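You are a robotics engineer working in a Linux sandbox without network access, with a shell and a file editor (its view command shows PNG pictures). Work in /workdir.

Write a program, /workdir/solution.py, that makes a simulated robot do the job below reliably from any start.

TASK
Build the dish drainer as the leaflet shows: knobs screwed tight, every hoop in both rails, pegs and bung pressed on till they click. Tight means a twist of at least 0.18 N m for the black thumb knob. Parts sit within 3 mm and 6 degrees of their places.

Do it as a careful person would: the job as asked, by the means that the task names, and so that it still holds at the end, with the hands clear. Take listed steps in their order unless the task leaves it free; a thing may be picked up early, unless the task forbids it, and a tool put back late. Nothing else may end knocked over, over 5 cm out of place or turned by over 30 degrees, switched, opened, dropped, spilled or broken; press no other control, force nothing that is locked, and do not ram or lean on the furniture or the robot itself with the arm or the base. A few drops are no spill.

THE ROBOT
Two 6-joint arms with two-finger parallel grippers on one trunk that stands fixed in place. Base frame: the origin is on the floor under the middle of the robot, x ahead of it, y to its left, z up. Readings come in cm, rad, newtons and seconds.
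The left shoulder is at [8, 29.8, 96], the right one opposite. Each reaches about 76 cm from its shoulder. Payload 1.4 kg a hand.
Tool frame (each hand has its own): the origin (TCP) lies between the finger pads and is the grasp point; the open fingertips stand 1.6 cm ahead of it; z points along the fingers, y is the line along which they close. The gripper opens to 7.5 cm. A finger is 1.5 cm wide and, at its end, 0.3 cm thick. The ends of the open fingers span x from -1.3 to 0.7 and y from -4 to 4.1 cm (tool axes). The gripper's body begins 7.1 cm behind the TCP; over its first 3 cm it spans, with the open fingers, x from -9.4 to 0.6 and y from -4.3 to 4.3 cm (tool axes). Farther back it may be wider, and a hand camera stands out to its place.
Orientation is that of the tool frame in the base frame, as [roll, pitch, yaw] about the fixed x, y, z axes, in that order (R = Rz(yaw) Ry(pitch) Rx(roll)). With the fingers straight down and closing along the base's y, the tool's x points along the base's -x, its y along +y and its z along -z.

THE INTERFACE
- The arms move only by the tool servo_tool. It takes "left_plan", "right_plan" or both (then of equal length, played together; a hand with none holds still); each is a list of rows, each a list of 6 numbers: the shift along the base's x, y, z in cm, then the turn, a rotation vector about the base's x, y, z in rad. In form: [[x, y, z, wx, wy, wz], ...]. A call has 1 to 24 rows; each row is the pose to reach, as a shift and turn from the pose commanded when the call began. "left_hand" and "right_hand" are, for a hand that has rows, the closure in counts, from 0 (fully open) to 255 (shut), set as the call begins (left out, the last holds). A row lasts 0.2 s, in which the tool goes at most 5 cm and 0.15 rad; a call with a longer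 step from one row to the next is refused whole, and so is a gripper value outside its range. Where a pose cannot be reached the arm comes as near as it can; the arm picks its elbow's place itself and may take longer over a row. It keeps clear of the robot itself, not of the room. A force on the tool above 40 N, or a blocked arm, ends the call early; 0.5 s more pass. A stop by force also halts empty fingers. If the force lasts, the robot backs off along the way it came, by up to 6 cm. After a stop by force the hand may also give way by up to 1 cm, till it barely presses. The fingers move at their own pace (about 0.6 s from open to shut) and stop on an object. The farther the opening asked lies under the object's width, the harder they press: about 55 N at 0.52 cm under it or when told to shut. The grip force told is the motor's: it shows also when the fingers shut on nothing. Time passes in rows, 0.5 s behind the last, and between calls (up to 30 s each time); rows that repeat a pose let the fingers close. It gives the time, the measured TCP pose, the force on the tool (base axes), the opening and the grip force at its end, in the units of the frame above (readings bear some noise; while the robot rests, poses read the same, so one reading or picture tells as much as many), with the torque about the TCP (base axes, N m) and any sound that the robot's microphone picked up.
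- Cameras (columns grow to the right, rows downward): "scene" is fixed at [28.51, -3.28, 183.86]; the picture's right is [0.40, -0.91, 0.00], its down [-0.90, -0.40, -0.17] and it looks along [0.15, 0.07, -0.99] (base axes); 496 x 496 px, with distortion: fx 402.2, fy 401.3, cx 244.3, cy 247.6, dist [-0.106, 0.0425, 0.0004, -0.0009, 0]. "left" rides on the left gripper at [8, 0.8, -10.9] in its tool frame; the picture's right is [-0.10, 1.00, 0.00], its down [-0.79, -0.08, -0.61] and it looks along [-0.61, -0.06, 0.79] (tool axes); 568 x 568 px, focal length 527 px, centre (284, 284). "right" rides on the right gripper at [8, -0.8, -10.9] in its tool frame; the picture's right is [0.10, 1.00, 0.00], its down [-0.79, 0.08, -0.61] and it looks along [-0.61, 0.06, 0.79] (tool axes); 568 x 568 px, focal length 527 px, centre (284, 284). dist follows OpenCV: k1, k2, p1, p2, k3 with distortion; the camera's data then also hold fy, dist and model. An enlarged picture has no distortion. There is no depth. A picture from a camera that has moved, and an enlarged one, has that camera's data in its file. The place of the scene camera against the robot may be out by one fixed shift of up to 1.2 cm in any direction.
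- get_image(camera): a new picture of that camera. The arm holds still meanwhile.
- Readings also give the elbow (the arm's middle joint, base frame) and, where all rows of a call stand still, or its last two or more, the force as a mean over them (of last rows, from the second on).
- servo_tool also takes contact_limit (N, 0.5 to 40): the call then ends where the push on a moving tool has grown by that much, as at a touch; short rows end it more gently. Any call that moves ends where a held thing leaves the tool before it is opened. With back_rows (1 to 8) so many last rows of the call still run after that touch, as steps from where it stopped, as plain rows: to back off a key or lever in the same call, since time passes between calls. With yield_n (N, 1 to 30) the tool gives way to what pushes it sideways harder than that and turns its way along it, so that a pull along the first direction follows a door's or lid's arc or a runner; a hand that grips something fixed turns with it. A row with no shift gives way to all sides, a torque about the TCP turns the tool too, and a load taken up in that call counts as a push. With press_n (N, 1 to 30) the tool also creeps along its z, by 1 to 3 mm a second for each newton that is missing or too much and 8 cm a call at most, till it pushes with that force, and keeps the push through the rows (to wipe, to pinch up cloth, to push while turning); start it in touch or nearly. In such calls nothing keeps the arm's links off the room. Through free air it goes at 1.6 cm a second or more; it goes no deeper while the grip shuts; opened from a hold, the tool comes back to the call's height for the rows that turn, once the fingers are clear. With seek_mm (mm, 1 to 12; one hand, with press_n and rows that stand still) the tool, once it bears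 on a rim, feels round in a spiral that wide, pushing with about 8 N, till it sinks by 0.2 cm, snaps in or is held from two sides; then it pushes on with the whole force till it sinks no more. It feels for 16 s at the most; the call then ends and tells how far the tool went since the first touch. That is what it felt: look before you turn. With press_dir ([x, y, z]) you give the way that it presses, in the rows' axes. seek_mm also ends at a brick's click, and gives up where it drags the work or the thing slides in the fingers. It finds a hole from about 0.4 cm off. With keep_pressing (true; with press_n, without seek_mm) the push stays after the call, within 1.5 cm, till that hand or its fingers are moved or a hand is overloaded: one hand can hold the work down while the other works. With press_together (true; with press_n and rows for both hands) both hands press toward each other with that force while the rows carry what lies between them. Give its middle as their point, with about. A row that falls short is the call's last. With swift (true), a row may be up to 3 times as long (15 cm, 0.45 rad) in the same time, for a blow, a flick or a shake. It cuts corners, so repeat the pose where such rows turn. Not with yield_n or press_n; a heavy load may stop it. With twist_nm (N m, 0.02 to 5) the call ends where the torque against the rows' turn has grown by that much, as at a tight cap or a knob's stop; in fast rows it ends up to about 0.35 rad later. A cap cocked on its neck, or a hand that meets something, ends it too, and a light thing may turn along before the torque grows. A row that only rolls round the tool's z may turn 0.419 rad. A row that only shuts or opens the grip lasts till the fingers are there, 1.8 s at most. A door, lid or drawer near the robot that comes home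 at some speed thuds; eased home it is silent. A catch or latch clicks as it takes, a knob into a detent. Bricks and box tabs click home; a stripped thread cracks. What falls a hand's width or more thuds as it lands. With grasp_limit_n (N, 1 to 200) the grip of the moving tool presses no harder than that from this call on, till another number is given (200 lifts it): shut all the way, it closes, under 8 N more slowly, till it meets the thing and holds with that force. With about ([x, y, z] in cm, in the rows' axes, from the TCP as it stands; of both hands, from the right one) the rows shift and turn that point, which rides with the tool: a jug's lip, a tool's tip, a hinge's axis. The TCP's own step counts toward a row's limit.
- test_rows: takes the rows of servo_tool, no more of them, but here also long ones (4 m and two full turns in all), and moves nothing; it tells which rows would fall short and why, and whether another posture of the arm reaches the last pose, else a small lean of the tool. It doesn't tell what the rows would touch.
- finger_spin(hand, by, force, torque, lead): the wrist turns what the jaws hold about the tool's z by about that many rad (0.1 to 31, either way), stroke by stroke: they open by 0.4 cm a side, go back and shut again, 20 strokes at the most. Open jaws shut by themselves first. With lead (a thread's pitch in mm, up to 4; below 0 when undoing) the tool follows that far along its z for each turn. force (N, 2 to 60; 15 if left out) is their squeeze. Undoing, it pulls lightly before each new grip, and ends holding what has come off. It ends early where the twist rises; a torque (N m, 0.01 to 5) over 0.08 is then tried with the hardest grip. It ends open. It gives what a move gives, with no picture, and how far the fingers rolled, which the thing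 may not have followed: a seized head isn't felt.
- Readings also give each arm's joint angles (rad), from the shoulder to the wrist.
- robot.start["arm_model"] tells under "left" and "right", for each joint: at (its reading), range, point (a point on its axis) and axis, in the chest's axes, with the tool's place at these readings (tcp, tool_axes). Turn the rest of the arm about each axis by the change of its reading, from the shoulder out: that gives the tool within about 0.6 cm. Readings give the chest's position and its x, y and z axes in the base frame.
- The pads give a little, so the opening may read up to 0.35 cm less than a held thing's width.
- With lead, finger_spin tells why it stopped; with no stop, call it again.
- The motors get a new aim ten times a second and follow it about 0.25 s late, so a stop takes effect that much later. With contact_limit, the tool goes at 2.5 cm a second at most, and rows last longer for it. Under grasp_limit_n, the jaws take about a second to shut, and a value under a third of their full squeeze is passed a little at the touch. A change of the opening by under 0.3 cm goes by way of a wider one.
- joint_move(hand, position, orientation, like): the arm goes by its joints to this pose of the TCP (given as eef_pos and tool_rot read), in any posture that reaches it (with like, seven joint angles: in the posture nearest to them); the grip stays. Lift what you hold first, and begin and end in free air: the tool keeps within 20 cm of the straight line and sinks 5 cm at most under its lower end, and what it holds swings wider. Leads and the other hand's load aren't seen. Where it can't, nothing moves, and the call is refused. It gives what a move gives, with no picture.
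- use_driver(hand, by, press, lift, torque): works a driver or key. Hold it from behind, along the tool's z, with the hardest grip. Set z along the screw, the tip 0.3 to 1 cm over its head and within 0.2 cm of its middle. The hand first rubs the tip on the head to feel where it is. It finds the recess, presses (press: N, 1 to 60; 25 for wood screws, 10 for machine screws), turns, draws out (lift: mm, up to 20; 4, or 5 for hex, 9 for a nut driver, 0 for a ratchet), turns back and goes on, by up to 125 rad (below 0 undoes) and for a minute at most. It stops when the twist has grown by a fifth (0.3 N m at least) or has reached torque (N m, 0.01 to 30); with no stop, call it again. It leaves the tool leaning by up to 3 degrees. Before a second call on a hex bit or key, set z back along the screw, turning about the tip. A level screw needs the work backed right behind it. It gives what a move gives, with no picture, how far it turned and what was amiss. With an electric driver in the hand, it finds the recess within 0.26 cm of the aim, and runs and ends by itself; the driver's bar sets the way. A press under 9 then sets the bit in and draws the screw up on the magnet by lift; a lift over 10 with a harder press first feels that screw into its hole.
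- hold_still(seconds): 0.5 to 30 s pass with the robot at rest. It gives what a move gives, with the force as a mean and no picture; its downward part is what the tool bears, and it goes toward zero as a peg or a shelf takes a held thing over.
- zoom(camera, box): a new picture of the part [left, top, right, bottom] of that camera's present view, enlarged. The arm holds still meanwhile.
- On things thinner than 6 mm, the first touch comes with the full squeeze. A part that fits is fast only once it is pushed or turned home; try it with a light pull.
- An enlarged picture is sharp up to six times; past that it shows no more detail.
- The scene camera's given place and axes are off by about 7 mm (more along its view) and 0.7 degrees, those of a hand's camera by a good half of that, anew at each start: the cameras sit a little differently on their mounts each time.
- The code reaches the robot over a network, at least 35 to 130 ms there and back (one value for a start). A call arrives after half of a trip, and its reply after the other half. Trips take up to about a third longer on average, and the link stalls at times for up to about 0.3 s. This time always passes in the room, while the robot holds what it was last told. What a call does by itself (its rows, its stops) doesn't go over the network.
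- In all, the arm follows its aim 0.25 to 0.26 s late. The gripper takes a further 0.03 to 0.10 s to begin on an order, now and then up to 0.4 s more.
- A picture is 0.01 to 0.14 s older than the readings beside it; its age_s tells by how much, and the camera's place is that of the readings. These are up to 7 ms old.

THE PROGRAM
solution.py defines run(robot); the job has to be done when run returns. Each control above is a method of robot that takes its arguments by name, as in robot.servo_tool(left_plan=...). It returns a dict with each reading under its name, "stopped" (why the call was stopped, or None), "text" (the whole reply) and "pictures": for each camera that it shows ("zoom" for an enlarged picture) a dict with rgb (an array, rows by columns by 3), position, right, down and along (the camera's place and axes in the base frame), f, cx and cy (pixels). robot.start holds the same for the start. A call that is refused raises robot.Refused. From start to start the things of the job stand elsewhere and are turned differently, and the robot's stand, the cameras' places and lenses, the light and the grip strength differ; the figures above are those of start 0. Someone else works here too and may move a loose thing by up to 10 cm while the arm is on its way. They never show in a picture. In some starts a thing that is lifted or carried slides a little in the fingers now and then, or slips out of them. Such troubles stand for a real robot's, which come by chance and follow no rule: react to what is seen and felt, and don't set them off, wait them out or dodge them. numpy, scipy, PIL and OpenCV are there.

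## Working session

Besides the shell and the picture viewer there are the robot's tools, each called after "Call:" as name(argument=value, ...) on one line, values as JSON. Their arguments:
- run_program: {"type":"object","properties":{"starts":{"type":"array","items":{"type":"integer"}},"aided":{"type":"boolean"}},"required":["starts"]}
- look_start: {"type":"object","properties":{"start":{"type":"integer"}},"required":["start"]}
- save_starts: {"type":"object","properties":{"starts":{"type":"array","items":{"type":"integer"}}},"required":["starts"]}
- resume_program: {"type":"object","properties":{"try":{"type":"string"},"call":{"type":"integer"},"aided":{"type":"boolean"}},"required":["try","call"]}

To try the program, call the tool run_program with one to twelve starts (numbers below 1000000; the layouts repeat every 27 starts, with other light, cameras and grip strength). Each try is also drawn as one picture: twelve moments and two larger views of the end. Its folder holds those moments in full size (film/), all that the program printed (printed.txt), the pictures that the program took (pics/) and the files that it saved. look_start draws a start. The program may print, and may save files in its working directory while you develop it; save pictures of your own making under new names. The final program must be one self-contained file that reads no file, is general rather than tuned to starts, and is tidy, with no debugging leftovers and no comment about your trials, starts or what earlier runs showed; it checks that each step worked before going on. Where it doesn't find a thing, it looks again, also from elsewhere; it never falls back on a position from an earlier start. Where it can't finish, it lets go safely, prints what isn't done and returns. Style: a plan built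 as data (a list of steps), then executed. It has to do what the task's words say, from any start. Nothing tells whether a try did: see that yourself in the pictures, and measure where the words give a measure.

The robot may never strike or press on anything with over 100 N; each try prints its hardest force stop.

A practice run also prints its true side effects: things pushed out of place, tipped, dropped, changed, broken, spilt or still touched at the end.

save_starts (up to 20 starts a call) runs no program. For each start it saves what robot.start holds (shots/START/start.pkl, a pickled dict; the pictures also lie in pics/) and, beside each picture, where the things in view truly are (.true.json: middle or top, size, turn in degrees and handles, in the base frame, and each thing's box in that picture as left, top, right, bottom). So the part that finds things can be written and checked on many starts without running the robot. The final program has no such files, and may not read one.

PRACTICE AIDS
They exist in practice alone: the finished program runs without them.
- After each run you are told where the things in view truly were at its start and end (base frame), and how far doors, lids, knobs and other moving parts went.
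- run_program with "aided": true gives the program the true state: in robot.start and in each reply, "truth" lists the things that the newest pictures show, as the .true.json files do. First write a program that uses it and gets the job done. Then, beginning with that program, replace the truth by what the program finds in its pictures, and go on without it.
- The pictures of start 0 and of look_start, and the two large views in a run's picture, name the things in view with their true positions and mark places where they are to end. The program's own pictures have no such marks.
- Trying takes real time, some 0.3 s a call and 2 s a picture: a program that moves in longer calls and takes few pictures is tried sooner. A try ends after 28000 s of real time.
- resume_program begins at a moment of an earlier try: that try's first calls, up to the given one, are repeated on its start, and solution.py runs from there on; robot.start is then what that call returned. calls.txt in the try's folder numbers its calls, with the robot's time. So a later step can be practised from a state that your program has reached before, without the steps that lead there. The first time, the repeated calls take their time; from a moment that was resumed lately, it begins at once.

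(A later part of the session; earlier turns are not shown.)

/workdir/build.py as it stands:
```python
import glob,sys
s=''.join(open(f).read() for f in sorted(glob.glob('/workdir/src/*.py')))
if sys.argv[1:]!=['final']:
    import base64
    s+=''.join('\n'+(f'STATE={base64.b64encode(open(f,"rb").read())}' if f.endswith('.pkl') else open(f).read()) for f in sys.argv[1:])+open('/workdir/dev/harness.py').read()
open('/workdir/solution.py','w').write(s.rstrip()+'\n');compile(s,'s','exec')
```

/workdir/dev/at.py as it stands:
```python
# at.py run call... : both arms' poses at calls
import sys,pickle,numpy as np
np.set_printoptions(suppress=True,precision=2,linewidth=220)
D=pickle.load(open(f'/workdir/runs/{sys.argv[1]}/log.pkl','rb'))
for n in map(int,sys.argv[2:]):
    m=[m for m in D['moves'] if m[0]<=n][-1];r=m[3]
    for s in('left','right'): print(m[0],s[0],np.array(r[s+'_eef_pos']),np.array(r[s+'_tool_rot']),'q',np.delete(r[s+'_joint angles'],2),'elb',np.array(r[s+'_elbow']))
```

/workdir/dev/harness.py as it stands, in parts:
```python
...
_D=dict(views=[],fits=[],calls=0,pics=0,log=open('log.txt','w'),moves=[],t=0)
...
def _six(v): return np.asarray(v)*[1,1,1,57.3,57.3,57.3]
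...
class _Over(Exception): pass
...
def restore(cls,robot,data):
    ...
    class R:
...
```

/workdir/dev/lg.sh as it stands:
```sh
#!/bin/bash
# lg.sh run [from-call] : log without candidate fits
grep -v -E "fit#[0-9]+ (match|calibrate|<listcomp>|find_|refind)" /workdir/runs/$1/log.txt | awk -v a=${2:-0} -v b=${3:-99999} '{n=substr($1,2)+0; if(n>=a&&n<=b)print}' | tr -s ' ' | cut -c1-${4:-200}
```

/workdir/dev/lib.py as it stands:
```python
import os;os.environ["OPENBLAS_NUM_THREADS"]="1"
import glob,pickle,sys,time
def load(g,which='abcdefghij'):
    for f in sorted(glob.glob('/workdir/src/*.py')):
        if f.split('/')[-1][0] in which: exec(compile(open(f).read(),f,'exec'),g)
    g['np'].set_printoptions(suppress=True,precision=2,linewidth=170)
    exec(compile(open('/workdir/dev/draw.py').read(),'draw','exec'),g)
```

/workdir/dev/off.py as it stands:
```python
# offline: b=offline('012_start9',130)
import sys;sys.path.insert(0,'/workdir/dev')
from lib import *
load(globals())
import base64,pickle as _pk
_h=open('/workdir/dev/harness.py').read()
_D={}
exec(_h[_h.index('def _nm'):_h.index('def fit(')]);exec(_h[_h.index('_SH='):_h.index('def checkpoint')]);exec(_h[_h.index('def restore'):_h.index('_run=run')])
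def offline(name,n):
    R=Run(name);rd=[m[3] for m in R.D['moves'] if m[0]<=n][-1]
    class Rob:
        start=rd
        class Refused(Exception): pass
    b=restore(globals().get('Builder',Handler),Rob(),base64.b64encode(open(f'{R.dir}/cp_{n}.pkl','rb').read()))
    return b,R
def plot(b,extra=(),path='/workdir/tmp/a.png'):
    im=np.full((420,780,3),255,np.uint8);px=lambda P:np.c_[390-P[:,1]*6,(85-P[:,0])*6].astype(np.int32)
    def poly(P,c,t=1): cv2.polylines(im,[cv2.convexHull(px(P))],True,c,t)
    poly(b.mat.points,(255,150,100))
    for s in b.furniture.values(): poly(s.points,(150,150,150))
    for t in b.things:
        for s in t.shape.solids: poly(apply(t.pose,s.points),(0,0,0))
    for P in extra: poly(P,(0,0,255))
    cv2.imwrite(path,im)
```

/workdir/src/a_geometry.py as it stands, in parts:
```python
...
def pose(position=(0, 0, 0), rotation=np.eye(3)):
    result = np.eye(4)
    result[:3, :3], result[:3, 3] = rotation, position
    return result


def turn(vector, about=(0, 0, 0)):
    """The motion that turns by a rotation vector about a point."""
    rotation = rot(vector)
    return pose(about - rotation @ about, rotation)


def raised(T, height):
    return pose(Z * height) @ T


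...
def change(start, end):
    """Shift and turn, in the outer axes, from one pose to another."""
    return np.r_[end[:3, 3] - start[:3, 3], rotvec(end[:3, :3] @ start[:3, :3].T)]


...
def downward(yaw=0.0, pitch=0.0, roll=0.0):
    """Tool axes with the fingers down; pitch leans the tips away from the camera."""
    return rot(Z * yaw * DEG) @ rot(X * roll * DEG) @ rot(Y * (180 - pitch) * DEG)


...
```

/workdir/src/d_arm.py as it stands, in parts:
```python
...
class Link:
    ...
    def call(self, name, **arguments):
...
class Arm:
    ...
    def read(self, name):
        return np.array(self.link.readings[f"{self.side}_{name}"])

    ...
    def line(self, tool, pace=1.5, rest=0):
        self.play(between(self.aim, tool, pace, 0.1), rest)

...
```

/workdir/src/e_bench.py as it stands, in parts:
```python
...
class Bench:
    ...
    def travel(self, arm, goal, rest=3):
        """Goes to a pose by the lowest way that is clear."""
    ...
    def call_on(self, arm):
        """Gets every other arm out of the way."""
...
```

```bash
cd /workdir && python dev/at.py 024_start1 108 109; python dev/at.py 024_start6 114 115 275 276;  python dev/at.py 024_start10 286 287; python dev/at.py 024_start2 473 474 499 500 582 583 673 674 741 742 | grep -v "^[4-6].. r"; python dev/at.py 024_start5 391 392 | grep " l "; python dev/at.py 024_start7 673 674 726 727 771 772| grep " r "; python - <<'E'
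import pickle,numpy as np
s=pickle.load(open('/workdir/shots/1/start.pkl','rb'))
print(np.round(s['arm_model']['left']['range'],3))
E
```

```text
108 l [ 21.63  29.7  104.36] [3.1  0.33 3.09] q [ 0.06 -0.52  1.94  1.4   1.61  0.01] elb [ -4.96  30.91 118.97]
108 r [ 22.21 -29.93 104.07] [-3.13  0.36 -3.13] q [ 0.02 -0.54  1.97  1.35  1.58  0.  ] elb [ -5.51 -30.32 118.52]
109 l [ 21.59  29.72 104.34] [3.1  0.32 3.09] q [ 0.06 -0.52  1.94  1.4   1.61  0.01] elb [ -4.96  30.91 118.97]
109 r [30.77 12.13 96.5 ] [-2.64  0.11 -1.37] q [ 1.21  0.67  1.08  1.02  1.93 -0.6 ] elb [ 12.37 -13.03 116.58]
114 l [ 22.86  28.85 103.53] [-3.06  0.36 -3.08] q [-0.01 -0.52  1.98  1.32  1.51  0.05] elb [ -5.21  29.86 118.89]
114 r [ 23.05 -30.09 103.07] [3.13 0.35 3.09] q [-0.01 -0.51  2.    1.31  1.58  0.04] elb [ -4.84 -29.92 119.14]
115 l [ 25.93 -15.76  91.59] [2.77 0.33 1.38] q [ 1.26  0.64  1.29  0.75  1.74 -0.49] elb [ 11.66  13.42 117.2 ]
115 r [ 22.88 -30.19 103.03] [3.14 0.34 3.08] q [-0.01 -0.51  2.    1.32  1.58  0.04] elb [ -4.84 -29.92 119.14]
275 l [ 23.89  28.46 103.78] [-3.08  0.38 -3.1 ] q [ 0.04 -0.5   1.97  1.29  1.54  0.07] elb [ -4.48  30.27 119.21]
275 r [ 23.03 -29.72 103.05] [3.11 0.34 3.07] q [-0.01 -0.51  1.99  1.31  1.56  0.07] elb [ -4.86 -29.65 119.13]
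276 l [ 23.67  28.63 103.73] [-3.09  0.37 -3.1 ] q [ 0.04 -0.5   1.97  1.3   1.55  0.07] elb [ -4.48  30.27 119.21]
276 r [27.38 18.59 95.98] [-2.67  0.35 -1.39] q [ 1.28  0.73  1.    0.89  1.84 -0.46] elb [ 11.79 -11.25 115.79]
286 l [26.49 31.78 82.47] [-2.99  0.26  1.72] q [-0.09  0.09  2.39  0.81  1.31 -1.55] elb [ 10.42  30.6  122.56]
286 r [ 21.66 -29.55 103.44] [3.1  0.32 3.13] q [-0.01 -0.53  1.98  1.37  1.54  0.01] elb [ -5.15 -29.87 119.06]
287 l [22.09 27.86 85.7 ] [-2.71 -0.09 -3.01] q [-0.26  0.01  2.42  0.85  1.15 -0.14] elb [  7.87  30.5  122.23]
287 r [ 21.64 -29.52 103.45] [3.1  0.32 3.13] q [-0.01 -0.53  1.98  1.37  1.54  0.01] elb [ -5.15 -29.87 119.06]
473 l [49.29  9.64 79.43] [3.13 0.04 2.06] q [ 0.49  1.11  0.87  1.13  1.56 -0.6 ] elb [ 28.67  18.09 107.68]
474 l [49.43  9.6  79.44] [3.13 0.04 2.06] q [ 0.48  1.11  0.86  1.13  1.56 -0.6 ] elb [ 28.82  18.05 107.47]
499 l [50.35 10.33 79.83] [-3.12 -0.02 -1.55] q [0.33 0.9  1.27 0.95 1.56 1.92] elb [ 27.53  22.75 112.68]
500 l [50.27 10.31 79.7 ] [-3.12 -0.02 -1.55] q [0.33 0.89 1.28 0.95 1.56 1.92] elb [ 27.53  22.75 112.68]
582 l [41.03 10.49 80.62] [ 3.13 -0.03 -1.51] q [0.4  0.58 1.8  0.76 1.54 2.03] elb [ 20.88  23.7  117.94]
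583 l [40.95 10.77 81.97] [ 3.12 -0.02 -1.49] q [0.39 0.55 1.78 0.81 1.54 2.05] elb [ 20.57  23.84 118.37]
673 l [41.56 10.34 79.91] [-3.12 -0.   -2.48] q [0.41 0.74 1.55 0.83 1.56 1.07] elb [ 24.04  22.29 115.71]
674 l [41.62 10.4  79.97] [-3.12 -0.   -2.48] q [0.4  0.73 1.55 0.83 1.56 1.07] elb [ 24.09  22.32 115.76]
741 l [ 22.81  30.1  106.91] [-3.08  0.38 -2.95] q [-0.04 -0.5   1.83  1.43  1.57  0.14] elb [ -4.31  29.73 119.15]
741 r [ 51.02 -12.94  84.16] [ 3.09  0.11 -0.68] q [ 0.42  0.95  0.98  1.32  1.5  -2.05] elb [ 27.76 -20.46 111.4 ]
742 l [ 22.81  30.1  106.92] [-3.08  0.38 -2.95] q [-0.04 -0.5   1.83  1.43  1.57  0.14] elb [ -4.31  29.73 119.15]
742 r [ 50.82 -13.1   89.07] [ 3.07  0.12 -0.69] q [ 0.41  0.95  0.78  1.52  1.5  -2.05] elb [ 27.59 -20.41 111.4 ]
391 l [45.84 14.99 80.27] [-3.06 -0.03 -1.45] q [0.27 0.62 1.75 0.68 1.57 1.96] elb [ 22.69  25.37 117.62]
392 l [45.88 14.93 80.22] [-3.06 -0.03 -1.45] q [0.27 0.62 1.76 0.68 1.57 1.96] elb [ 22.69  25.37 117.62]
673 r [49.11 -7.1  80.36] [-3.09 -0.02 -1.13] q [ 0.59  0.97  1.11  1.01  1.59 -1.43] elb [ 25.97 -16.73 111.  ]
674 r [48.98 -7.18 80.27] [-3.09 -0.02 -1.13] q [ 0.59  0.96  1.12  1.01  1.6  -1.43] elb [ 25.46 -16.72 110.87]
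726 r [38.81 -7.58 79.52] [3.12 0.01 1.96] q [0.5  0.62 1.77 0.72 1.58 1.68] elb [ 21.22 -21.89 117.24]
727 r [38.82 -7.54 79.49] [3.12 0.01 1.94] q [0.5  0.62 1.77 0.72 1.58 1.7 ] elb [ 21.22 -21.89 117.24]
771 r [38.82 -7.66 79.82] [ 3.11 -0.01  1.92] q [0.49 0.6  1.79 0.71 1.57 1.71] elb [ 20.94 -21.99 117.79]
772 r [38.86 -7.61 79.8 ] [ 3.11 -0.01  1.9 ] q [0.49 0.6  1.79 0.71 1.57 1.73] elb [ 20.94 -21.99 117.79]
[[-2.583  3.019]
 [-1.536  2.059]
 [ 0.     0.   ]
 [ 0.035  3.054]
 [-1.536  1.536]
 [ 0.035  3.107]
 [-2.059  2.059]]
```

View /workdir/runs/024_start6/film.png

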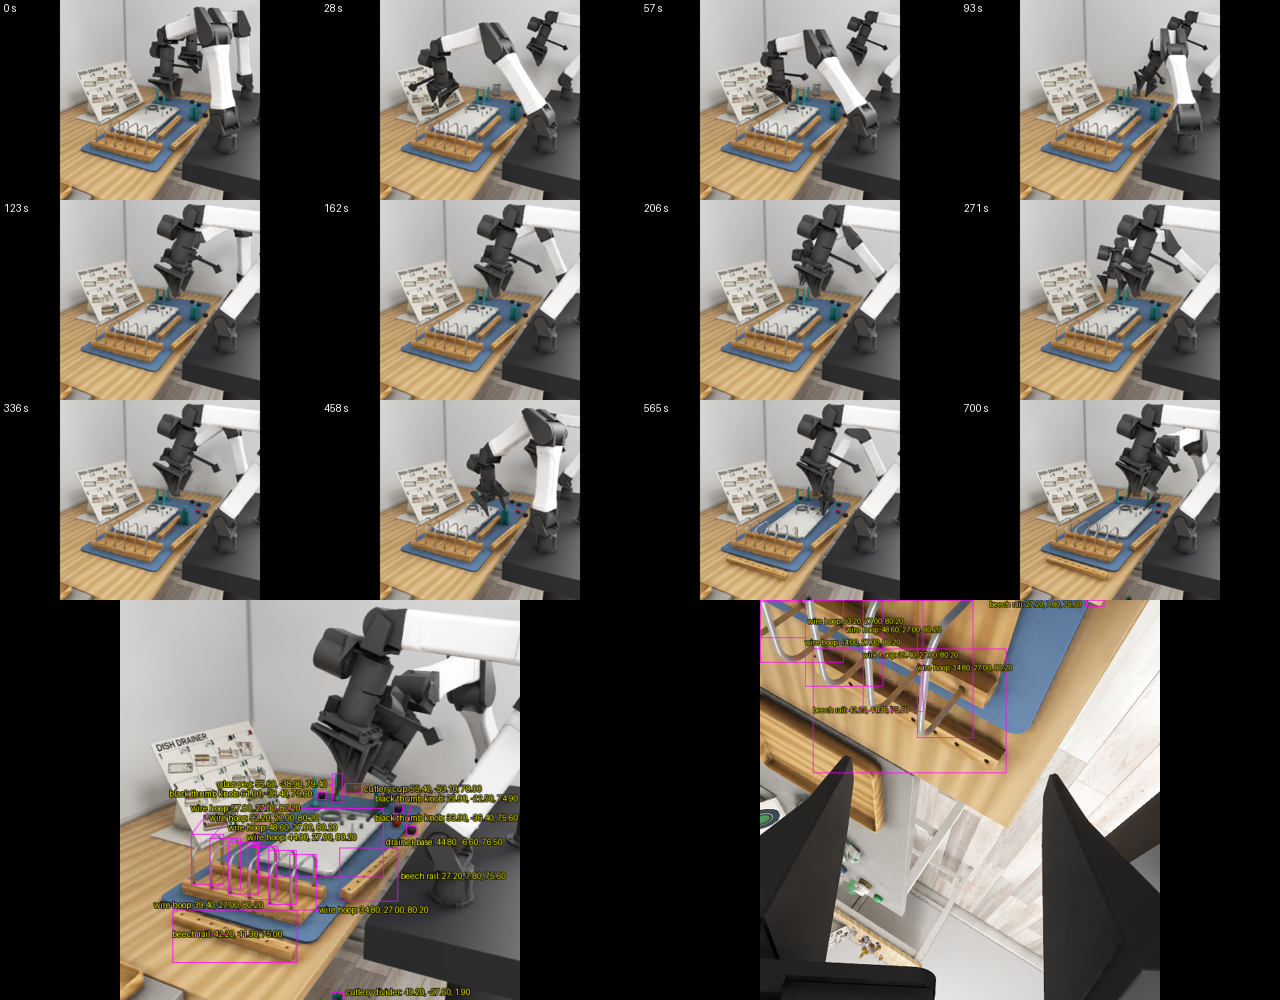

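```bash
cd /workdir && dev/lg.sh 024_start2 425 510 210 | grep -v "^.*fit#.*listcomp" | head -150
```

```text
[425 p114 935s] turn {'swift': True} False M [-0.37 -0.3 0.07] F [ 4.3 -3.3 3.6] lag 3.5 j6 -1.855
[425 p114 935s] REGRIP left 
[428 p115 939s] fit#1520 track_base Assembly s=0.78 n=97 at [41.77 -7.3 73.8 ] d=[ 0.04 -0.05 -0.06 0.06 -0.39 -0.07]
[428 p115 939s] fit#1521 height knob s=0.76 n=60 at [47.61 9.45 76.8 ] d=[ 0.02 0.03 0.32 -0.21 0.06 0. ]
[428 p115 939s] fit#1522 height knob s=0.77 n=60 at [47.6 9.46 76.81] d=[ 0.01 0.03 -0.22 -0.23 0.05 0. ]
[430 p115 942s] -> 0.32
[431 p115 944s] turn {'swift': True} False M [-0.53 -0.27 0.08] F [ 4.1 -3. 2.9] lag 3.8 j6 -1.85
[431 p115 944s] REGRIP left 
[434 p116 948s] fit#1523 track_base Assembly s=0.82 n=91 at [41.8 -7.24 73.8 ] d=[ 0.09 0. -0.06 0.06 -0.35 -0.04]
[434 p116 948s] fit#1524 height knob s=0.71 n=58 at [47.65 9.5 76.76] d=[ 0.02 0.02 0.29 -0.2 0.1 0. ]
[434 p116 948s] fit#1525 height knob s=0.71 n=59 at [47.64 9.51 76.78] d=[ 0.01 0.03 -0.24 -0.23 0.1 0. ]
[435 p116 950s] -> 0.29
[436 p116 952s] turn {'swift': True} False M [-0.46 -0.2 0.09] F [ 3. -2.5 4.4] lag 3.7 j6 -1.855
[436 p116 952s] REGRIP left 
[439 p117 956s] fit#1526 track_base Assembly s=0.83 n=89 at [41.81 -7.23 73.83] d=[ 0.11 0.01 -0.02 0. -0.33 0.07]
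[439 p117 956s] fit#1527 height knob s=0.72 n=59 at [47.65 9.53 76.75] d=[ 0.02 0.03 0.27 -0.16 0.03 0. ]
[439 p117 956s] fit#1528 height knob s=0.74 n=59 at [47.64 9.54 76.77] d=[ 0.01 0.04 -0.26 -0.19 0.01 0. ]
[441 p117 959s] -> 0.27
[442 p117 960s] turn {'swift': True} False M [-0.58 -0.4 0.12] F [ 3.4 -2.9 3.1] lag 3.8 j6 -1.85
[442 p117 960s] REGRIP left 
[445 p118 965s] fit#1529 track_base Assembly s=0.83 n=87 at [41.79 -7.24 73.84] d=[ 0.07 0.01 -0.02 0.03 -0.34 -0.02]
[445 p118 965s] fit#1530 height knob s=0.75 n=59 at [47.63 9.52 76.73] d=[ 0.02 0.03 0.23 -0.22 0.07 0. ]
[445 p118 965s] fit#1531 height knob s=0.76 n=59 at [47.62 9.53 76.75] d=[ 0.01 0.03 -0.3 -0.25 0.05 0. ]
[447 p118 967s] -> 0.23
[448 p118 969s] turn {'swift': True} False M [-0.39 -0.1 0.08] F [ 5. -3. 3.4] lag 2.2 j6 -1.88
[448 p118 969s] REGRIP left 
[451 p119 974s] fit#1532 track_base Assembly s=0.80 n=91 at [41.86 -7.25 73.88] d=[ 0.15 -0.01 -0. 0. -0.38 0.02]
[451 p119 974s] fit#1533 height knob s=0.68 n=60 at [47.68 9.51 76.76] d=[ 0. 0.03 0.21 -0.24 0.02 0. ]
[451 p119 974s] fit#1534 height knob s=0.70 n=60 at [47.68 9.51 76.77] d=[-0. 0.03 -0.32 -0.27 -0. 0. ]
[453 p119 976s] -> 0.21
[454 p119 978s] turn {'swift': True} False M [-0.31 -0.32 0.09] F [-3. -0.4 1.9] lag 1.5 j6 -1.89
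[454 p119 978s] REGRIP left 
[457 p120 983s] fit#1535 track_base Assembly s=0.83 n=88 at [41.79 -7.23 73.84] d=[ 0.07 0.02 -0.09 0.06 -0.3 -0.04]
[457 p120 983s] fit#1536 height knob s=0.73 n=58 at [47.63 9.52 76.67] d=[ 0.02 0.03 0.17 -0.18 0.04 0.01]
[457 p120 983s] fit#1537 height knob s=0.74 n=58 at [47.62 9.53 76.69] d=[ 0.01 0.03 -0.36 -0.2 0.03 0. ]
[458 p120 985s] -> 0.17
[459 p120 990s] turn {'twist_nm': 0.15} False M [-0.44 -0.53 0.1 ] F [ 2.9 -4. 3.8] lag 1.7 j6 -1.888
[459 p120 990s] REGRIP left 
[462 p121 994s] fit#1538 track_base Assembly s=0.83 n=91 at [41.84 -7.18 73.81] d=[ 0.13 0.07 -0.07 0.05 -0.35 0.01]
[462 p121 994s] fit#1539 height knob s=0.80 n=56 at [47.68 9.57 76.63] d=[ 0.02 0.02 0.14 -0.24 0.05 0. ]
[462 p121 994s] fit#1540 height knob s=0.79 n=59 at [47.67 9.58 76.64] d=[ 0.01 0.04 -0.39 -0.24 0.05 0. ]
[464 p121 996s] -> 0.14
[465 p121 1000s] turn {'twist_nm': 0.15} False M [-0.37 -0.19 0.26] F [ 4.5 -4.4 3. ] lag 2.1 j6 -1.881
[465 p121 1000s] REGRIP left 
[468 p122 1005s] fit#1541 track_base Assembly s=0.83 n=90 at [41.8 -7.24 73.84] d=[ 0.09 0.01 -0.02 0.01 -0.35 0.02]
[468 p122 1005s] fit#1542 height knob s=0.73 n=55 at [47.63 9.52 76.64] d=[ 0.01 0.02 0.14 -0.26 0.05 0. ]
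[468 p122 1005s] fit#1543 height knob s=0.72 n=59 at [47.63 9.53 76.66] d=[ 0. 0.03 -0.39 -0.26 0.06 0. ]
[470 p122 1007s] -> 0.14
[471 p122 1008s] REPLY servo_tool True ['stopped in row 3 (left hand): the torque grew by the amount asked; the commanded pose is now the measured one']
[471 p122 1008s] turn {'twist_nm': 0.15} True M [ 0.01 0.21 -0.26] F [-12.6 6.5 -0.6] lag 0.0 j6 -0.421
[471 p122 1008s] TIGHTEN left 
[472 p122 1010s] turn {'rest': 2} False M [-0.23 0.06 0.34] F [11.8 -4.6 2.7] lag 4.2 j6 -0.483
[473 p122 1011s] turn {'rest': 2} False M [-0.03 -0.22 0.45] F [-12.7 6.7 -1.7] lag 5.1 j6 -0.597
[473 p122 1011s] -> True
[473 p122 1011s] LET_GO left
[474 p122 1013s] REPLY servo_tool False ["left hand out of reach, approached as far as the arm can: row 1 (row 1: the arm can't take that pose from this posture; short by 0.0 cm and 0.052 rad)"]
[474 p122 1013s] TROUBLE in let_go the left arm was stopped: out of reach
[474 p122 1013s] RECOVER
[477 p122 1017s] CHECK_BASE
[480 p123 1027s] INSPECT knob@[47.28 9.52 76.6 ] T0 
[484 p124 1038s] fit#1548 track_base Assembly s=0.59 n=205 at [41.93 -7.1 73.98] d=[ 0.51 0.1 -0. -0.16 -0.27 0.22]
[484 p124 1038s] fit#1549 height knob s=0.89 n=33 at [47.72 9.65 76.65] d=[ 0. -0. 0.07 -0.01 0.01 0. ]
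[484 p124 1038s] fit#1550 height knob s=0.89 n=33 at [47.71 9.65 76.67] d=[-0. 0. -0.46 -0.01 -0. 0. ]
[484 p124 1038s] -> 0.07
[484 p124 1038s] GRASP knob@[47.28 9.52 76.68] T0 move(left c=5.1 g=0.00 z0=[ 0. 0. -1.] to [47.73 9.64 76.6 ] x1=[ 0.05 1. -0. ])
[492 p126 1051s] REPLY servo_tool True ['stopped in row 3 (left hand): the torque grew by the amount asked; the commanded pose is now the measured one']
[492 p126 1051s] turn {'twist_nm': 0.25} True M [ 0.35 0.44 -0.45] F [10.3 -3.7 1.7] lag 0.0 j6 1.501
[492 p126 1051s] REGRIP left 
[495 p127 1055s] fit#1553 track_base Assembly s=0.78 n=81 at [41.81 -7.36 74.17] d=[-0.11 -0.26 0.19 -0.06 0.15 -0.23]
[495 p127 1055s] fit#1554 height knob s=0.68 n=56 at [47.73 9.37 76.76] d=[ 0.03 0. 0. 0.01 0.15 -0. ]
[495 p127 1055s] fit#1555 height knob s=0.67 n=56 at [47.72 9.36 76.78] d=[ 0.03 -0. -0.53 0.04 0.15 -0. ]
[497 p127 1058s] -> 0.00
[498 p127 1059s] REPLY servo_tool True ['stopped in row 3 (left hand): the torque grew by the amount asked; the commanded pose is now the measured one']
[498 p127 1059s] turn {'twist_nm': 0.15} True M [ 0.2 0.36 -0.51] F [10.3 -3.2 -0.9] lag 0.0 j6 1.943
[498 p127 1059s] TIGHTEN left 
[499 p127 1060s] turn {'rest': 2} False M [-0.13 -0.15 0.58] F [-10.3 1. -0.2] lag 6.1 j6 1.918
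[499 p127 1060s] -> True
[499 p127 1060s] LET_GO left
[500 p127 1062s] REPLY servo_tool False ["left hand out of reach, approached as far as the arm can: row 1 (row 1: the arm can't take that pose from this posture; short by 0.0 cm and 0.07 rad)"]
[500 p127 1062s] TROUBLE in let_go the left arm was stopped: out of reach
[500 p127 1062s] RECOVER
[503 p127 1067s] CHECK_BASE
[506 p128 1075s] INSPECT knob@[48.1 9.3 76.6] T0 
[510 p129 1086s] fit#1560 track_base Assembly s=0.80 n=277 at [42.13 -7.46 73.79] d=[ 0.24 -0.16 -0.19 0.04 -0.57 0. ]
[510 p129 1086s] fit#1561 height knob s=0.86 n=35 at [48.32 9.16 76.56] d=[ 0.02 0.02 0.07 -0.15 0.07 -0. ]
[510 p129 1086s] fit#1562 height knob s=0.86 n=35 at [48.32 9.16 76.57] d=[ 0.01 0.03 -0.46 -0.17 0.06 -0. ]
[510 p129 1086s] -> 0.07
[510 p129 1086s] GRASP knob@[48.1 9.3 76.68] T0 move(left c=5.2 g=0.00 z0=[-0. -0. -1.] to [48.33 9.14 76.6 ] x1=[ 0.07 1. -0. ])
```

```bash
cd /workdir && grep -E "ready|enter|=====.*(knob|rail|hoop)|TROUBLE" runs/024_start8/log.txt | tr -s ' ' | cut -c1-200 | head -50
```

```text
[206 p62 485s] ===== mount rail 1
[224 p67 525s] ready [-0.08 -0.03 3.61 -0.08 -0.24 3.74]
[225 p67 526s] enter False [-0.06 -0. 2.72 -0.06 -0.21 2.83] hold [-0.08 -0.01 0.32 -0.02 -0.02 -0.13] F [ 0.1 -2.2 8.3] 0.04 
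[228 p68 530s] ready [-0.04 -0.25 3.06 -0.04 -0.44 3.23]
[229 p68 532s] enter True [-0.04 -0.03 2.62 -0.04 -0.28 2.74] hold [-0.09 -0.01 0.34 -0.03 -0.06 -0.15] F [-2.4 -0.8 7.3] 0.04 
[239 p72 559s] ===== mount rail 2
[257 p77 595s] ready [-0.18 -0.13 3.25 -0.18 -0.23 3.33]
[258 p77 597s] enter True [ 0.08 -0.08 2.35 0.08 -0.09 2.31] hold [-0.2 -0.01 0.01 -0.01 0.06 -0.03] F [-1.5 1.8 1.9] -0.06 
[264 p79 605s] ===== mount knob 1
[298 p88 677s] ready [0.26 0.16 1.23]
[299 p88 679s] enter False [0.22 0.22 0.92] hold [ 0.07 -0. -0.13 0. -0.29 -0. ] F [-3.2 3.4 20.2] 0.03 
[302 p89 682s] ready [0.12 0.1 1.22]
[303 p89 684s] enter True [0.1 0.05 0.52] hold [ 0.06 0. -0.14 0. -0.3 -0. ] F [ 4.3 -0.1 8.2] -0.06 
[370 p100 822s] ===== mount knob 2
[407 p109 902s] ready [-0.04 0.23 1.54]
[408 p109 904s] enter False [0.01 0.38 0.94] hold [-0.22 -0. 0.09 0. -0.25 0. ] F [-2.3 3.4 24.2] 0.05 
[411 p110 908s] ready [-0.13 0.25 1.45]
[412 p110 909s] enter False [-0.07 0.42 0.94] hold [-0.21 -0. 0.09 0. -0.27 0. ] F [-2.4 3.3 19.6] 0.02 
[415 p111 913s] ready [-0.15 0.18 1.58]
[416 p111 915s] enter False [-0.17 0.37 0.93] hold [-0.21 -0. 0.08 0. -0.29 0. ] F [-1.3 2.2 19.4] 0.05 
[419 p112 918s] ready [-0.01 0.22 1.5 ]
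[420 p112 920s] enter False [-0.13 0.36 0.93] hold [-0.2 -0. 0.07 0. -0.3 0. ] F [-3.5 2.8 21.8] 0.09 
[423 p113 924s] ready [-0.13 0.22 1.64]
[424 p113 925s] enter False [-0.08 0.3 0.9 ] hold [-0.2 -0. 0.07 0. -0.32 0. ] F [-3.9 3.6 20.4] 0.08 
[455 p120 992s] ready [0.03 0.26 1.52]
[456 p120 994s] enter False [-0.01 0.29 0.94] hold [-0.14 -0.01 0.16 0. -0.65 0. ] F [-1. 3. 21.] 0.0 
[459 p121 997s] ready [-0.03 0.22 1.36]
[460 p121 999s] enter False [-0.03 0.34 0.86] hold [-0.14 -0.01 0.15 0. -0.69 0. ] F [-1.9 4.2 23.8] 0.07 
[463 p122 1003s] ready [0.05 0.23 1.43]
[464 p122 1004s] enter False [-0.03 0.37 0.92] hold [-0.14 -0.01 0.14 0. -0.73 0. ] F [-2.3 4.5 18.3] 0.03 
[467 p123 1008s] ready [-0.09 0.24 1.49]
[468 p123 1010s] enter False [-0.07 0.4 0.91] hold [-0.13 -0.01 0.13 0. -0.77 0. ] F [-1.6 2.6 19.2] 0.05 
[471 p124 1014s] ready [-0.06 0.33 1.53]
[472 p124 1015s] enter False [-0.11 0.42 0.9 ] hold [-0.13 -0. 0.13 0. -0.81 0. ] F [ 1.2 2.1 17.4] 0.05 
[503 p131 1083s] ready [0.02 0.33 1.51]
[504 p131 1085s] enter False [0.03 0.44 0.92] hold [-0.16 -0.01 0.13 0. -0.59 -0. ] F [-1.5 3.9 24.2] 0.04 
[507 p132 1089s] ready [-0.03 0.36 1.44]
[508 p132 1090s] enter False [-0.06 0.38 0.88] hold [-0.15 -0.01 0.12 0. -0.64 -0. ] F [-0.5 2.6 22.1] 0.07 
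[511 p133 1094s] ready [0.02 0.32 1.4 ]
[512 p133 1096s] enter False [-0.05 0.42 0.91] hold [-0.14 -0.01 0.11 0. -0.68 -0. ] F [ 0. 3.6 20.5] 0.02 
[515 p134 1100s] ready [-0.09 0.33 1.44]
[516 p134 1101s] enter False [-0.08 0.42 0.89] hold [-0.14 -0.01 0.1 0. -0.71 0. ] F [-4.1 3.8 23. ] 0.08 
[519 p135 1105s] ready [-0.05 0.13 1.54]
[520 p135 1107s] enter False [-0.06 0.43 0.9 ] hold [-0.14 -0.01 0.1 0. -0.75 0. ] F [ 0.2 2.4 20.8] 0.08 
[550 p142 1174s] ready [0.16 0.26 1.41]
[551 p142 1176s] enter False [0.14 0.37 0.82] hold [ 0.06 -0.01 -0.01 0. -0.55 0. ] F [-2.8 5.8 25.8] 0.05 
[554 p143 1180s] ready [0.02 0.14 1.39]
[555 p143 1181s] enter False [-0.02 0.35 0.94] hold [ 0.09 -0.01 -0.12 0.01 -2.62 -0. ] F [-2. 4.9 24. ] 0.13 
[558 p144 1185s] ready [-0.14 0.38 1.43]
[559 p144 1186s] enter False [-0.16 0.37 0.91] hold [ 0.09 -0.01 -0.12 0.01 -2.62 -0. ] F [-2.8 3.7 21.2] 0.05 
```

```bash
cd /workdir && sed -n '405,409p' runs/024_start8/calls.txt | cut -c1-400; ls runs/024_start8; grep -l joint_move exp/*.py; for s in 0 5 13 16; do grep -E "ready|enter|=====.*(hoop)|TROUBLE" runs/024_start$s/log.txt | tr -s ' ' | cut -c1-200 | sed -n '/mount hoop 1/,$p' | head -11; done
```

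```text
405 900.2 s servo_tool
406 900.3 s get_image
407 902.2 s servo_tool
408 903.8 s servo_tool
409 905.6 s servo_tool
calls.txt
cp_122.pkl
cp_206.pkl
cp_239.pkl
cp_264.pkl
cp_370.pkl
cp_615.pkl
cp_626.pkl
film
film.png
log.pkl
log.txt
pics
printed.txt
solution.py
[757 p175 1528s] ===== mount hoop 1
[774 p180 1562s] ready [0.17 0.46 2.29 0.18 0.04 2.36]
[775 p180 1564s] enter False [-0.02 -0.59 1.71 -0.01 -0.98 1.84] hold [-0.04 0.09 -0.07 -0.58 0.31 0.06] F [5.3 0.3 6.3] -0.07 
[778 p181 1568s] ready [0.04 0.58 2.22 0.05 0.09 2.35]
[779 p181 1569s] enter False [-0.03 -0.02 1.66 -0.02 -0.48 1.84] hold [-0.24 1.09 -0.55 -6.96 -0.92 0.06] F [-2.3 -0.2 5.7] 0.07 
[782 p182 1574s] ready [0.04 0.52 2.2 0.05 0.09 2.34]
[783 p182 1575s] enter False [-0.11 -0.17 1.63 -0.1 -0.58 1.85] hold [ -0.36 1.64 -0.87 -10.66 -1.79 0.07] F [-1.6 0.7 6.5] 0.06 
[786 p183 1579s] ready [0.06 0.53 2.19 0.08 0.08 2.39]
[787 p183 1581s] enter False [-0.06 -0.19 1.65 -0.05 -0.6 1.88] hold [ -0.48 2.24 -1.33 -14.99 -2.74 -0.02] F [-1.8 -0.2 7.1] 0.06 
[790 p184 1585s] ready [0.03 0.5 2.17 0.04 0.09 2.36]
[791 p184 1586s] enter False [-0.21 -0.31 1.66 -0.2 -0.69 1.93] hold [ -0.62 2.83 -1.82 -19.39 -3.9 -0.15] F [-1.1 0.6 6.6] 0.05 
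[999 p237 2064s] ===== mount hoop 1
[1016 p242 2099s] ready [-0.59 0.12 2.42 -0.58 -0.27 2.64]
[1017 p242 2101s] enter False [-0.79 -0.14 1.71 -0.78 -0.49 1.97] hold [-0.2 -0.26 0.22 1.4 -0.38 0.03] F [2.1 0.1 6.9] 0.09 
[1020 p243 2105s] ready [-0.37 0.47 2.2 -0.36 0.03 2.35]
[1021 p243 2106s] enter False [-0.61 -0.32 1.65 -0.6 -0.71 1.91] hold [-0.29 0.03 0.09 -0.38 -0.86 0.02] F [ 3.2 -2.8 7.1] 0.06 
[1024 p244 2111s] ready [-0.5 0.54 1.97 -0.49 0.14 2.19]
[1025 p244 2112s] enter False [-0.6 -0.58 1.64 -0.59 -0.91 1.91] hold [-0.39 0.82 -0.33 -5.41 -1.7 -0.01] F [ 5.2 -3.2 5.9] 0.04 
[1028 p245 2117s] ready [-0.39 0.43 2.25 -0.39 0.09 2.46]
[1029 p245 2118s] enter False [-0.77 -0.37 1.85 -0.76 -0.6 2.16] hold [ -0.58 1.84 -1.23 -12.21 -3.49 -0.11] F [-0.5 2.1 7.2] 0.06 
[1032 p246 2122s] ready [-0.63 0.44 2.18 -0.62 0.1 2.48]
[1033 p246 2124s] enter False [-0.8 -0.44 1.89 -0.79 -0.66 2.25] hold [ -0.67 2.39 -1.71 -16.17 -4.26 -0.15] F [-1.8 1.1 6.6] 0.06 
[671 p159 1449s] ===== mount hoop 1
[690 p164 1489s] ready [-0.13 0.43 2.19 -0.13 0.17 2.32]
[691 p164 1490s] enter False [-0.22 -0.4 1.64 -0.21 -0.6 1.77] hold [-0.19 0.04 0.18 -0.3 -0.02 0.05] F [ 8.5 -3.8 5.7] -0.13 
[694 p165 1495s] ready [-0.15 0.37 1.98 -0.14 0.06 2.13]
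[695 p165 1496s] enter False [-0.23 -0.22 1.67 -0.22 -0.45 1.84] hold [-0.19 0.61 -0.1 -3.88 -0.04 0.09] F [ 5.1 -2. 5. ] -0.08 
[698 p166 1500s] ready [-0.19 0.42 2.07 -0.18 0.09 2.26]
[699 p166 1502s] enter False [-0.26 -0.33 1.62 -0.26 -0.6 1.82] hold [-0.27 0.96 -0.3 -6.14 -0.46 0.05] F [ 5.6 -2.7 4.8] -0.05 
[702 p167 1506s] ready [-0.24 0.4 1.92 -0.23 0.1 2.13]
[703 p167 1508s] enter False [-0.31 -0.24 1.62 -0.3 -0.47 1.84] hold [-0.18 1.52 -0.67 -9.86 0.05 0.08] F [ 4.9 -1.9 3.9] -0.08 
[706 p168 1512s] ready [-0.19 0.41 2.08 -0.19 0.08 2.27]
[707 p168 1514s] enter False [-0.15 -0.01 1.67 -0.14 -0.28 1.84] hold [ -0.24 1.86 -0.92 -12.21 -0.29 0.03] F [ 1.2 -0.2 4.1] -0.01 
[730 p172 1572s] ===== mount hoop 1
[749 p177 1613s] ready [-0.29 0.16 2.37 -0.29 -0.14 2.53]
[750 p177 1615s] enter False [-0.52 -0.08 1.62 -0.52 -0.34 1.86] hold [ 0.19 -0.32 0.15 1.67 0.43 -0.05] F [ 4.2 -3.2 6.7] 0.02 
[753 p178 1618s] ready [-0.37 0.68 1.89 -0.36 0.28 2.03]
[754 p178 1620s] enter False [-0.36 -0.29 1.62 -0.35 -0.6 1.76] hold [ 0.07 0.09 -0.03 -0.75 -0.03 -0.06] F [ 3.7 -3.8 4.9] 0.03 
[757 p179 1624s] ready [-0.41 0.62 1.95 -0.4 0.2 2.18]
[758 p179 1626s] enter False [-0.42 -0.32 1.64 -0.41 -0.62 1.87] hold [ 0.05 0.93 -0.68 -5.91 -0.17 0.19] F [ 3.4 -3.1 4.9] 0.04 
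[761 p180 1629s] ready [-0.57 0.59 1.89 -0.56 0.24 2.18]
[762 p180 1631s] enter False [-0.45 -0.41 1.63 -0.44 -0.72 1.88] hold [-0.06 1.11 -0.79 -7.02 -0.11 0.25] F [ 5.5 -3.6 5.3] 0.02 
[765 p181 1635s] ready [-0.54 0.54 1.9 -0.54 0.23 2.13]
[766 p181 1636s] enter False [-0.48 -0.07 1.61 -0.47 -0.35 1.85] hold [ -0.01 1.61 -1.08 -10.46 0.99 0.43] F [ 1.8 -1.1 4.3] -0.04 
```

```bash
cd /workdir && cat > exp/x10.py <<'E'
LIMIT=400
def run(robot):
    b=restore(Builder,robot,STATE);arm=b.arms[0];b.call_on(arm)
    T=pose((40,15,98),downward(0,10))
    def probe(tag):
        E=[]
        for d in (X,-X,Y,-Y,Z,-Z):
            arm.line(pose(2*d)@T@turn(d*.05),0.5,rest=5);E.append(_six(change(arm.order,arm.reading)))
        print(tag,np.mean(E,0),np.std(E,0))
    b.travel(arm,T);probe('before')
    def jm(R):
        t=_D['t'];r=b.link.call('joint_move',hand='left',position=R[:3,3].tolist(),orientation=Rotation.from_matrix(R[:3,:3]).as_euler('xyz').tolist(),like=arm.read('joint angles').tolist())
        print('jm',_D['t']-t,_six(change(R,arm.reading)),[l for l in r['text'].split('\n') if not l.startswith(('left_','right_','chest'))]);arm.order=R
    jm(arm.reading);probe('after')
    jm(raised(arm.reading,3));probe('after2')
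    jm(arm.order);probe('after3')
    print(robot.test_rows(left_plan=[[100,0,0,0,0,0]])['text'])
E
python build.py exp/x10.py runs/024_start0/cp_757.pkl
```

```text
(no output)
```

Call:
resume_program(try="024_start0", call=757, aided=true)

```text
start 0: the program ran to its end; ended at 1528 s after 0 calls; force stops 0; side effects: none; picture: runs/025_start0/film.png
truly, at the start (base frame, cm): drainer base middle [57.0, 11.0, 76.5], turned -90.0 degrees; beech rail middle [31.1, 25.7, 75.0], turned 91.0 degrees; beech rail middle [41.0, 13.6, 75.7], turned 106.0 degrees; wire hoop middle [39.8, 42.0, 80.2], turned -90.0 degrees; wire hoop middle [44.4, 42.0, 80.2], turned -90.0 degrees; wire hoop middle [49.0, 42.0, 80.2], turned -90.0 degrees; wire hoop middle [53.6, 42.0, 80.2], turned -90.0 degrees; wire hoop middle [58.2, 42.0, 80.2], turned -90.0 degrees; wire hoop middle [62.8, 42.0, 80.2], turned -90.0 degrees; cutlery cup middle [60.5, -24.4, 78.7], turned -116.0 degrees; cutlery divider middle [48.7, -37.4, 78.9], turned 144.0 degrees; black thumb knob middle [44.8, -13.2, 75.6], turned -120.0 degrees; black thumb knob middle [34.0, -15.4, 75.6], turned 89.0 degrees; black thumb knob middle [56.9, -31.3, 75.0], turned -179.0 degrees; black thumb knob middle [38.8, -19.2, 75.6], turned 41.0 degrees; glass peg middle [33.9, -24.7, 79.4], turned 9.0 degrees
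truly, at the end (base frame, cm): drainer base middle [41.6, 11.4, 76.5], turned -93.0 degrees; beech rail middle [36.8, 17.2, 76.3], turned 87.0 degrees; beech rail middle [46.8, 16.7, 76.3], turned 87.0 degrees; wire hoop middle [39.8, 42.0, 80.2], turned -90.0 degrees; wire hoop middle [44.4, 42.0, 80.2], turned -90.0 degrees; wire hoop middle [49.0, 42.0, 80.2], turned -90.0 degrees; wire hoop middle [53.6, 42.0, 80.2], turned -90.0 degrees; wire hoop middle [58.2, 42.0, 80.2], turned -90.0 degrees; wire hoop middle [62.8, 42.0, 80.2], turned -90.0 degrees; cutlery cup middle [60.5, -24.4, 78.7], turned -116.0 degrees; cutlery divider middle [48.7, -37.4, 78.9], turned 144.0 degrees; black thumb knob middle [37.4, 28.6, 78.2], turned -147.0 degrees; black thumb knob middle [47.3, 28.2, 78.2], turned -120.0 degrees; black thumb knob middle [36.3, 5.7, 78.2], turned -74.0 degrees; black thumb knob middle [46.3, 5.2, 78.2], turned 96.0 degrees; glass peg middle [33.9, -24.7, 79.4], turned 9.0 degrees
Traceback (most recent call last):
  File "solution.py", line 2053, in run
    try: _run(robot)
         ~~~~^^^^^^^
  File "solution.py", line 1941, in run
    b=restore(Builder,robot,STATE);arm=b.arms[0];b.call_on(arm)
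                                                 ~~~~~~~~~^^^^^
  File "solution.py", line 1260, in call_on
    self.park(other)
    ~~~~~~~~~^^^^^^^
  File "solution.py", line 982, in park
    self.travel(arm, home, rest=0)
    ~~~~~~~~~~~^^^^^^^^^^^^^^^^^^^
  File "solution.py", line 977, in travel
    arm.play(poses, rest)
    ~~~~~~~~^^^^^^^^^^^^^
  File "solution.py", line 2027, in _p
    r=_play(self,*a,**k)
  File "solution.py", line 841, in play
    reply = self.link.call("servo_tool", **options)
  File "solution.py", line 1968, in _c
    if _time.time()-_T0>globals().get('LIMIT',3600): raise _Over()
                                                     ^^^^^^^^^^^^^
<run_path>._Over
calls 757 pics 0 sim 0 real 0 cpu 1
```

```bash
cd /workdir && python - <<'E'
s=open('dev/harness.py').read()
s=s.replace("def run(robot):\n    t=_time.time()","def run(robot):\n    global _T0;t=_T0=_time.time()")
open('dev/harness.py','w').write(s)
E
python build.py exp/x10.py runs/024_start0/cp_757.pkl
```

```text
(no output)
```

Call:
resume_program(try="024_start0", call=757, aided=true)

```text
start 0: the program ran to its end; ended at 1613 s after 30 calls; force stops 0; side effects: none; picture: runs/026_start0/film.png
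truly, at the start (base frame, cm): drainer base middle [57.0, 11.0, 76.5], turned -90.0 degrees; beech rail middle [31.1, 25.7, 75.0], turned 91.0 degrees; beech rail middle [41.0, 13.6, 75.7], turned 106.0 degrees; wire hoop middle [39.8, 42.0, 80.2], turned -90.0 degrees; wire hoop middle [44.4, 42.0, 80.2], turned -90.0 degrees; wire hoop middle [49.0, 42.0, 80.2], turned -90.0 degrees; wire hoop middle [53.6, 42.0, 80.2], turned -90.0 degrees; wire hoop middle [58.2, 42.0, 80.2], turned -90.0 degrees; wire hoop middle [62.8, 42.0, 80.2], turned -90.0 degrees; cutlery cup middle [60.5, -24.4, 78.7], turned -116.0 degrees; cutlery divider middle [48.7, -37.4, 78.9], turned 144.0 degrees; black thumb knob middle [44.8, -13.2, 75.6], turned -120.0 degrees; black thumb knob middle [34.0, -15.4, 75.6], turned 89.0 degrees; black thumb knob middle [56.9, -31.3, 75.0], turned -179.0 degrees; black thumb knob middle [38.8, -19.2, 75.6], turned 41.0 degrees; glass peg middle [33.9, -24.7, 79.4], turned 9.0 degrees
truly, at the end (base frame, cm): drainer base middle [41.6, 11.4, 76.5], turned -93.0 degrees; beech rail middle [36.8, 17.2, 76.3], turned 87.0 degrees; beech rail middle [46.8, 16.7, 76.3], turned 87.0 degrees; wire hoop middle [39.8, 42.0, 80.2], turned -90.0 degrees; wire hoop middle [44.4, 42.0, 80.2], turned -90.0 degrees; wire hoop middle [49.0, 42.0, 80.2], turned -90.0 degrees; wire hoop middle [53.6, 42.0, 80.2], turned -90.0 degrees; wire hoop middle [58.2, 42.0, 80.2], turned -90.0 degrees; wire hoop middle [62.8, 42.0, 80.2], turned -90.0 degrees; cutlery cup middle [60.5, -24.4, 78.7], turned -116.0 degrees; cutlery divider middle [48.7, -37.4, 78.9], turned 144.0 degrees; black thumb knob middle [37.4, 28.6, 78.2], turned -147.0 degrees; black thumb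 knob middle [47.3, 28.2, 78.2], turned -120.0 degrees; black thumb knob middle [36.3, 5.7, 78.2], turned -74.0 degrees; black thumb knob middle [46.3, 5.2, 78.2], turned 96.0 degrees; glass peg middle [33.9, -24.7, 79.4], turned 9.0 degrees
before [ 0.22  0.02 -0.08 -0.5  -0.57  2.38] [0.11 0.07 0.12 0.3  0.59 0.42]
jm 0.7999999999999545 [ 0.    0.01 -0.03  0.17  0.01 -0.02] ['time_s: 1555.5']
after [ 0.02  0.   -0.05  0.03 -0.05 -0.02] [0.11 0.05 0.11 0.32 0.61 0.51]
jm 0.900000000000091 [ 0.41 -0.17  0.02 -0.58 -1.33 -0.07] ['time_s: 1574.9']
after2 [-0.05  0.04 -0.04  0.15  0.    0.08] [0.13 0.08 0.1  0.31 0.54 0.44]
jm 0.7999999999999545 [-0.14  0.18 -0.19  0.58  0.15 -0.34] ['time_s: 1594.1']
after3 [ 0.04  0.   -0.02  0.1  -0.12  0.01] [0.12 0.04 0.08 0.22 0.57 0.46]
left hand would fall short: row 1 (row 1: joint 4 at its end (1 is at the shoulder); short by 92.1 cm and 0.0 rad; no clear posture reaches the last pose from here)
calls 786 pics 0 sim 1612.6 real 37 cpu 1
```

```bash
cd /workdir; dev/lg.sh 024_start6 95 280 170 | grep -v -E "fit#|REPLY.*other arm" | head -50; python - <<'E'
exec(open('/workdir/dev/off.py').read())
import glob
print(glob.glob('/workdir/runs/024_start6/cp*'))
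E
```

```text
[115 p39 316s] RECOVER
[116 p39 318s] REPLY servo_tool False ['the left forearm leant on something, up to 4 N']
[122 p39 327s] CHECK_BASE
[125 p40 336s] SURVEY
[167 p62 451s] CHECKPOINT 167 find the parts
[167 p62 451s] ===== bring the base within reach
[167 p62 451s] EXAMINE rail@[39.72 3.41 75.08] T4
[169 p63 458s] SET_ASIDE rail@[39.37 2.8 74.96] T1 
[169 p63 458s] GRASP rail@[39.37 2.8 74.96] T1 move(left c=2.7 g=0.00 z0=[ 0.02 -0. -1. ] to [43.51 43.5 74.34] x1=[-1. 0. -0.])
[177 p65 472s] PUT_DOWN left [43.51 43.5 74.34]
[181 p66 482s] LET_GO left
[183 p66 486s] -> True
[183 p66 486s] EXAMINE peg@[ 56.32 -26.26 74.88] T1
[186 p67 494s] SET_ASIDE peg@[ 56.47 -26.3 75.01] T2 
[186 p67 494s] GRASP peg@[ 56.47 -26.3 75.01] T2 move(right c=2.7 g=0.50 z0=[ 0.28 0.04 -0.96] to [ 42.01 -30. 75.04] x1=[-0.97 0. -0.26])
[194 p69 508s] PUT_DOWN right [ 42.01 -30. 75.04]
[197 p70 514s] LET_GO right
[199 p70 517s] -> True
[199 p70 517s] PULL_BASE [45.78 -4.18 75.04]
[211 p71 541s] REPLY servo_tool False ['heard: thud']
[212 p71 543s] REPLY servo_tool False ['heard: thud']
[212 p71 543s] CHECK_BASE
[215 p72 548s] PULL_BASE [45.85 -5.13 75.04]
[227 p73 572s] CHECK_BASE
[231 p74 582s] EXAMINE divider@[ 31.54 -11.7 75. ] T0
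[237 p77 595s] LOSE divider@[ 31.54 -11.7 75. ] T0
[237 p77 595s] SURVEY [ 31.53 -11.71 79.9 ]
[276 p92 693s] TROUBLE in survey the right arm was stopped: out of reach
[276 p92 693s] RECOVER
[277 p92 694s] TROUBLE in recover the left arm was stopped: out of reach
[277 p92 694s] RECOVER
[278 p92 694s] TROUBLE in recover the left arm was stopped: out of reach
[278 p92 694s] RECOVER
[279 p92 695s] TROUBLE in recover the left arm was stopped: out of reach
[279 p92 695s] RECOVER
[280 p92 696s] TROUBLE in recover the left arm was stopped: out of reach
[280 p92 696s] CHECKPOINT 280 bring the base within reach
[280 p92 696s] ===== take the hands away
['/workdir/runs/024_start6/cp_285.pkl', '/workdir/runs/024_start6/cp_280.pkl', '/workdir/runs/024_start6/cp_167.pkl']
```

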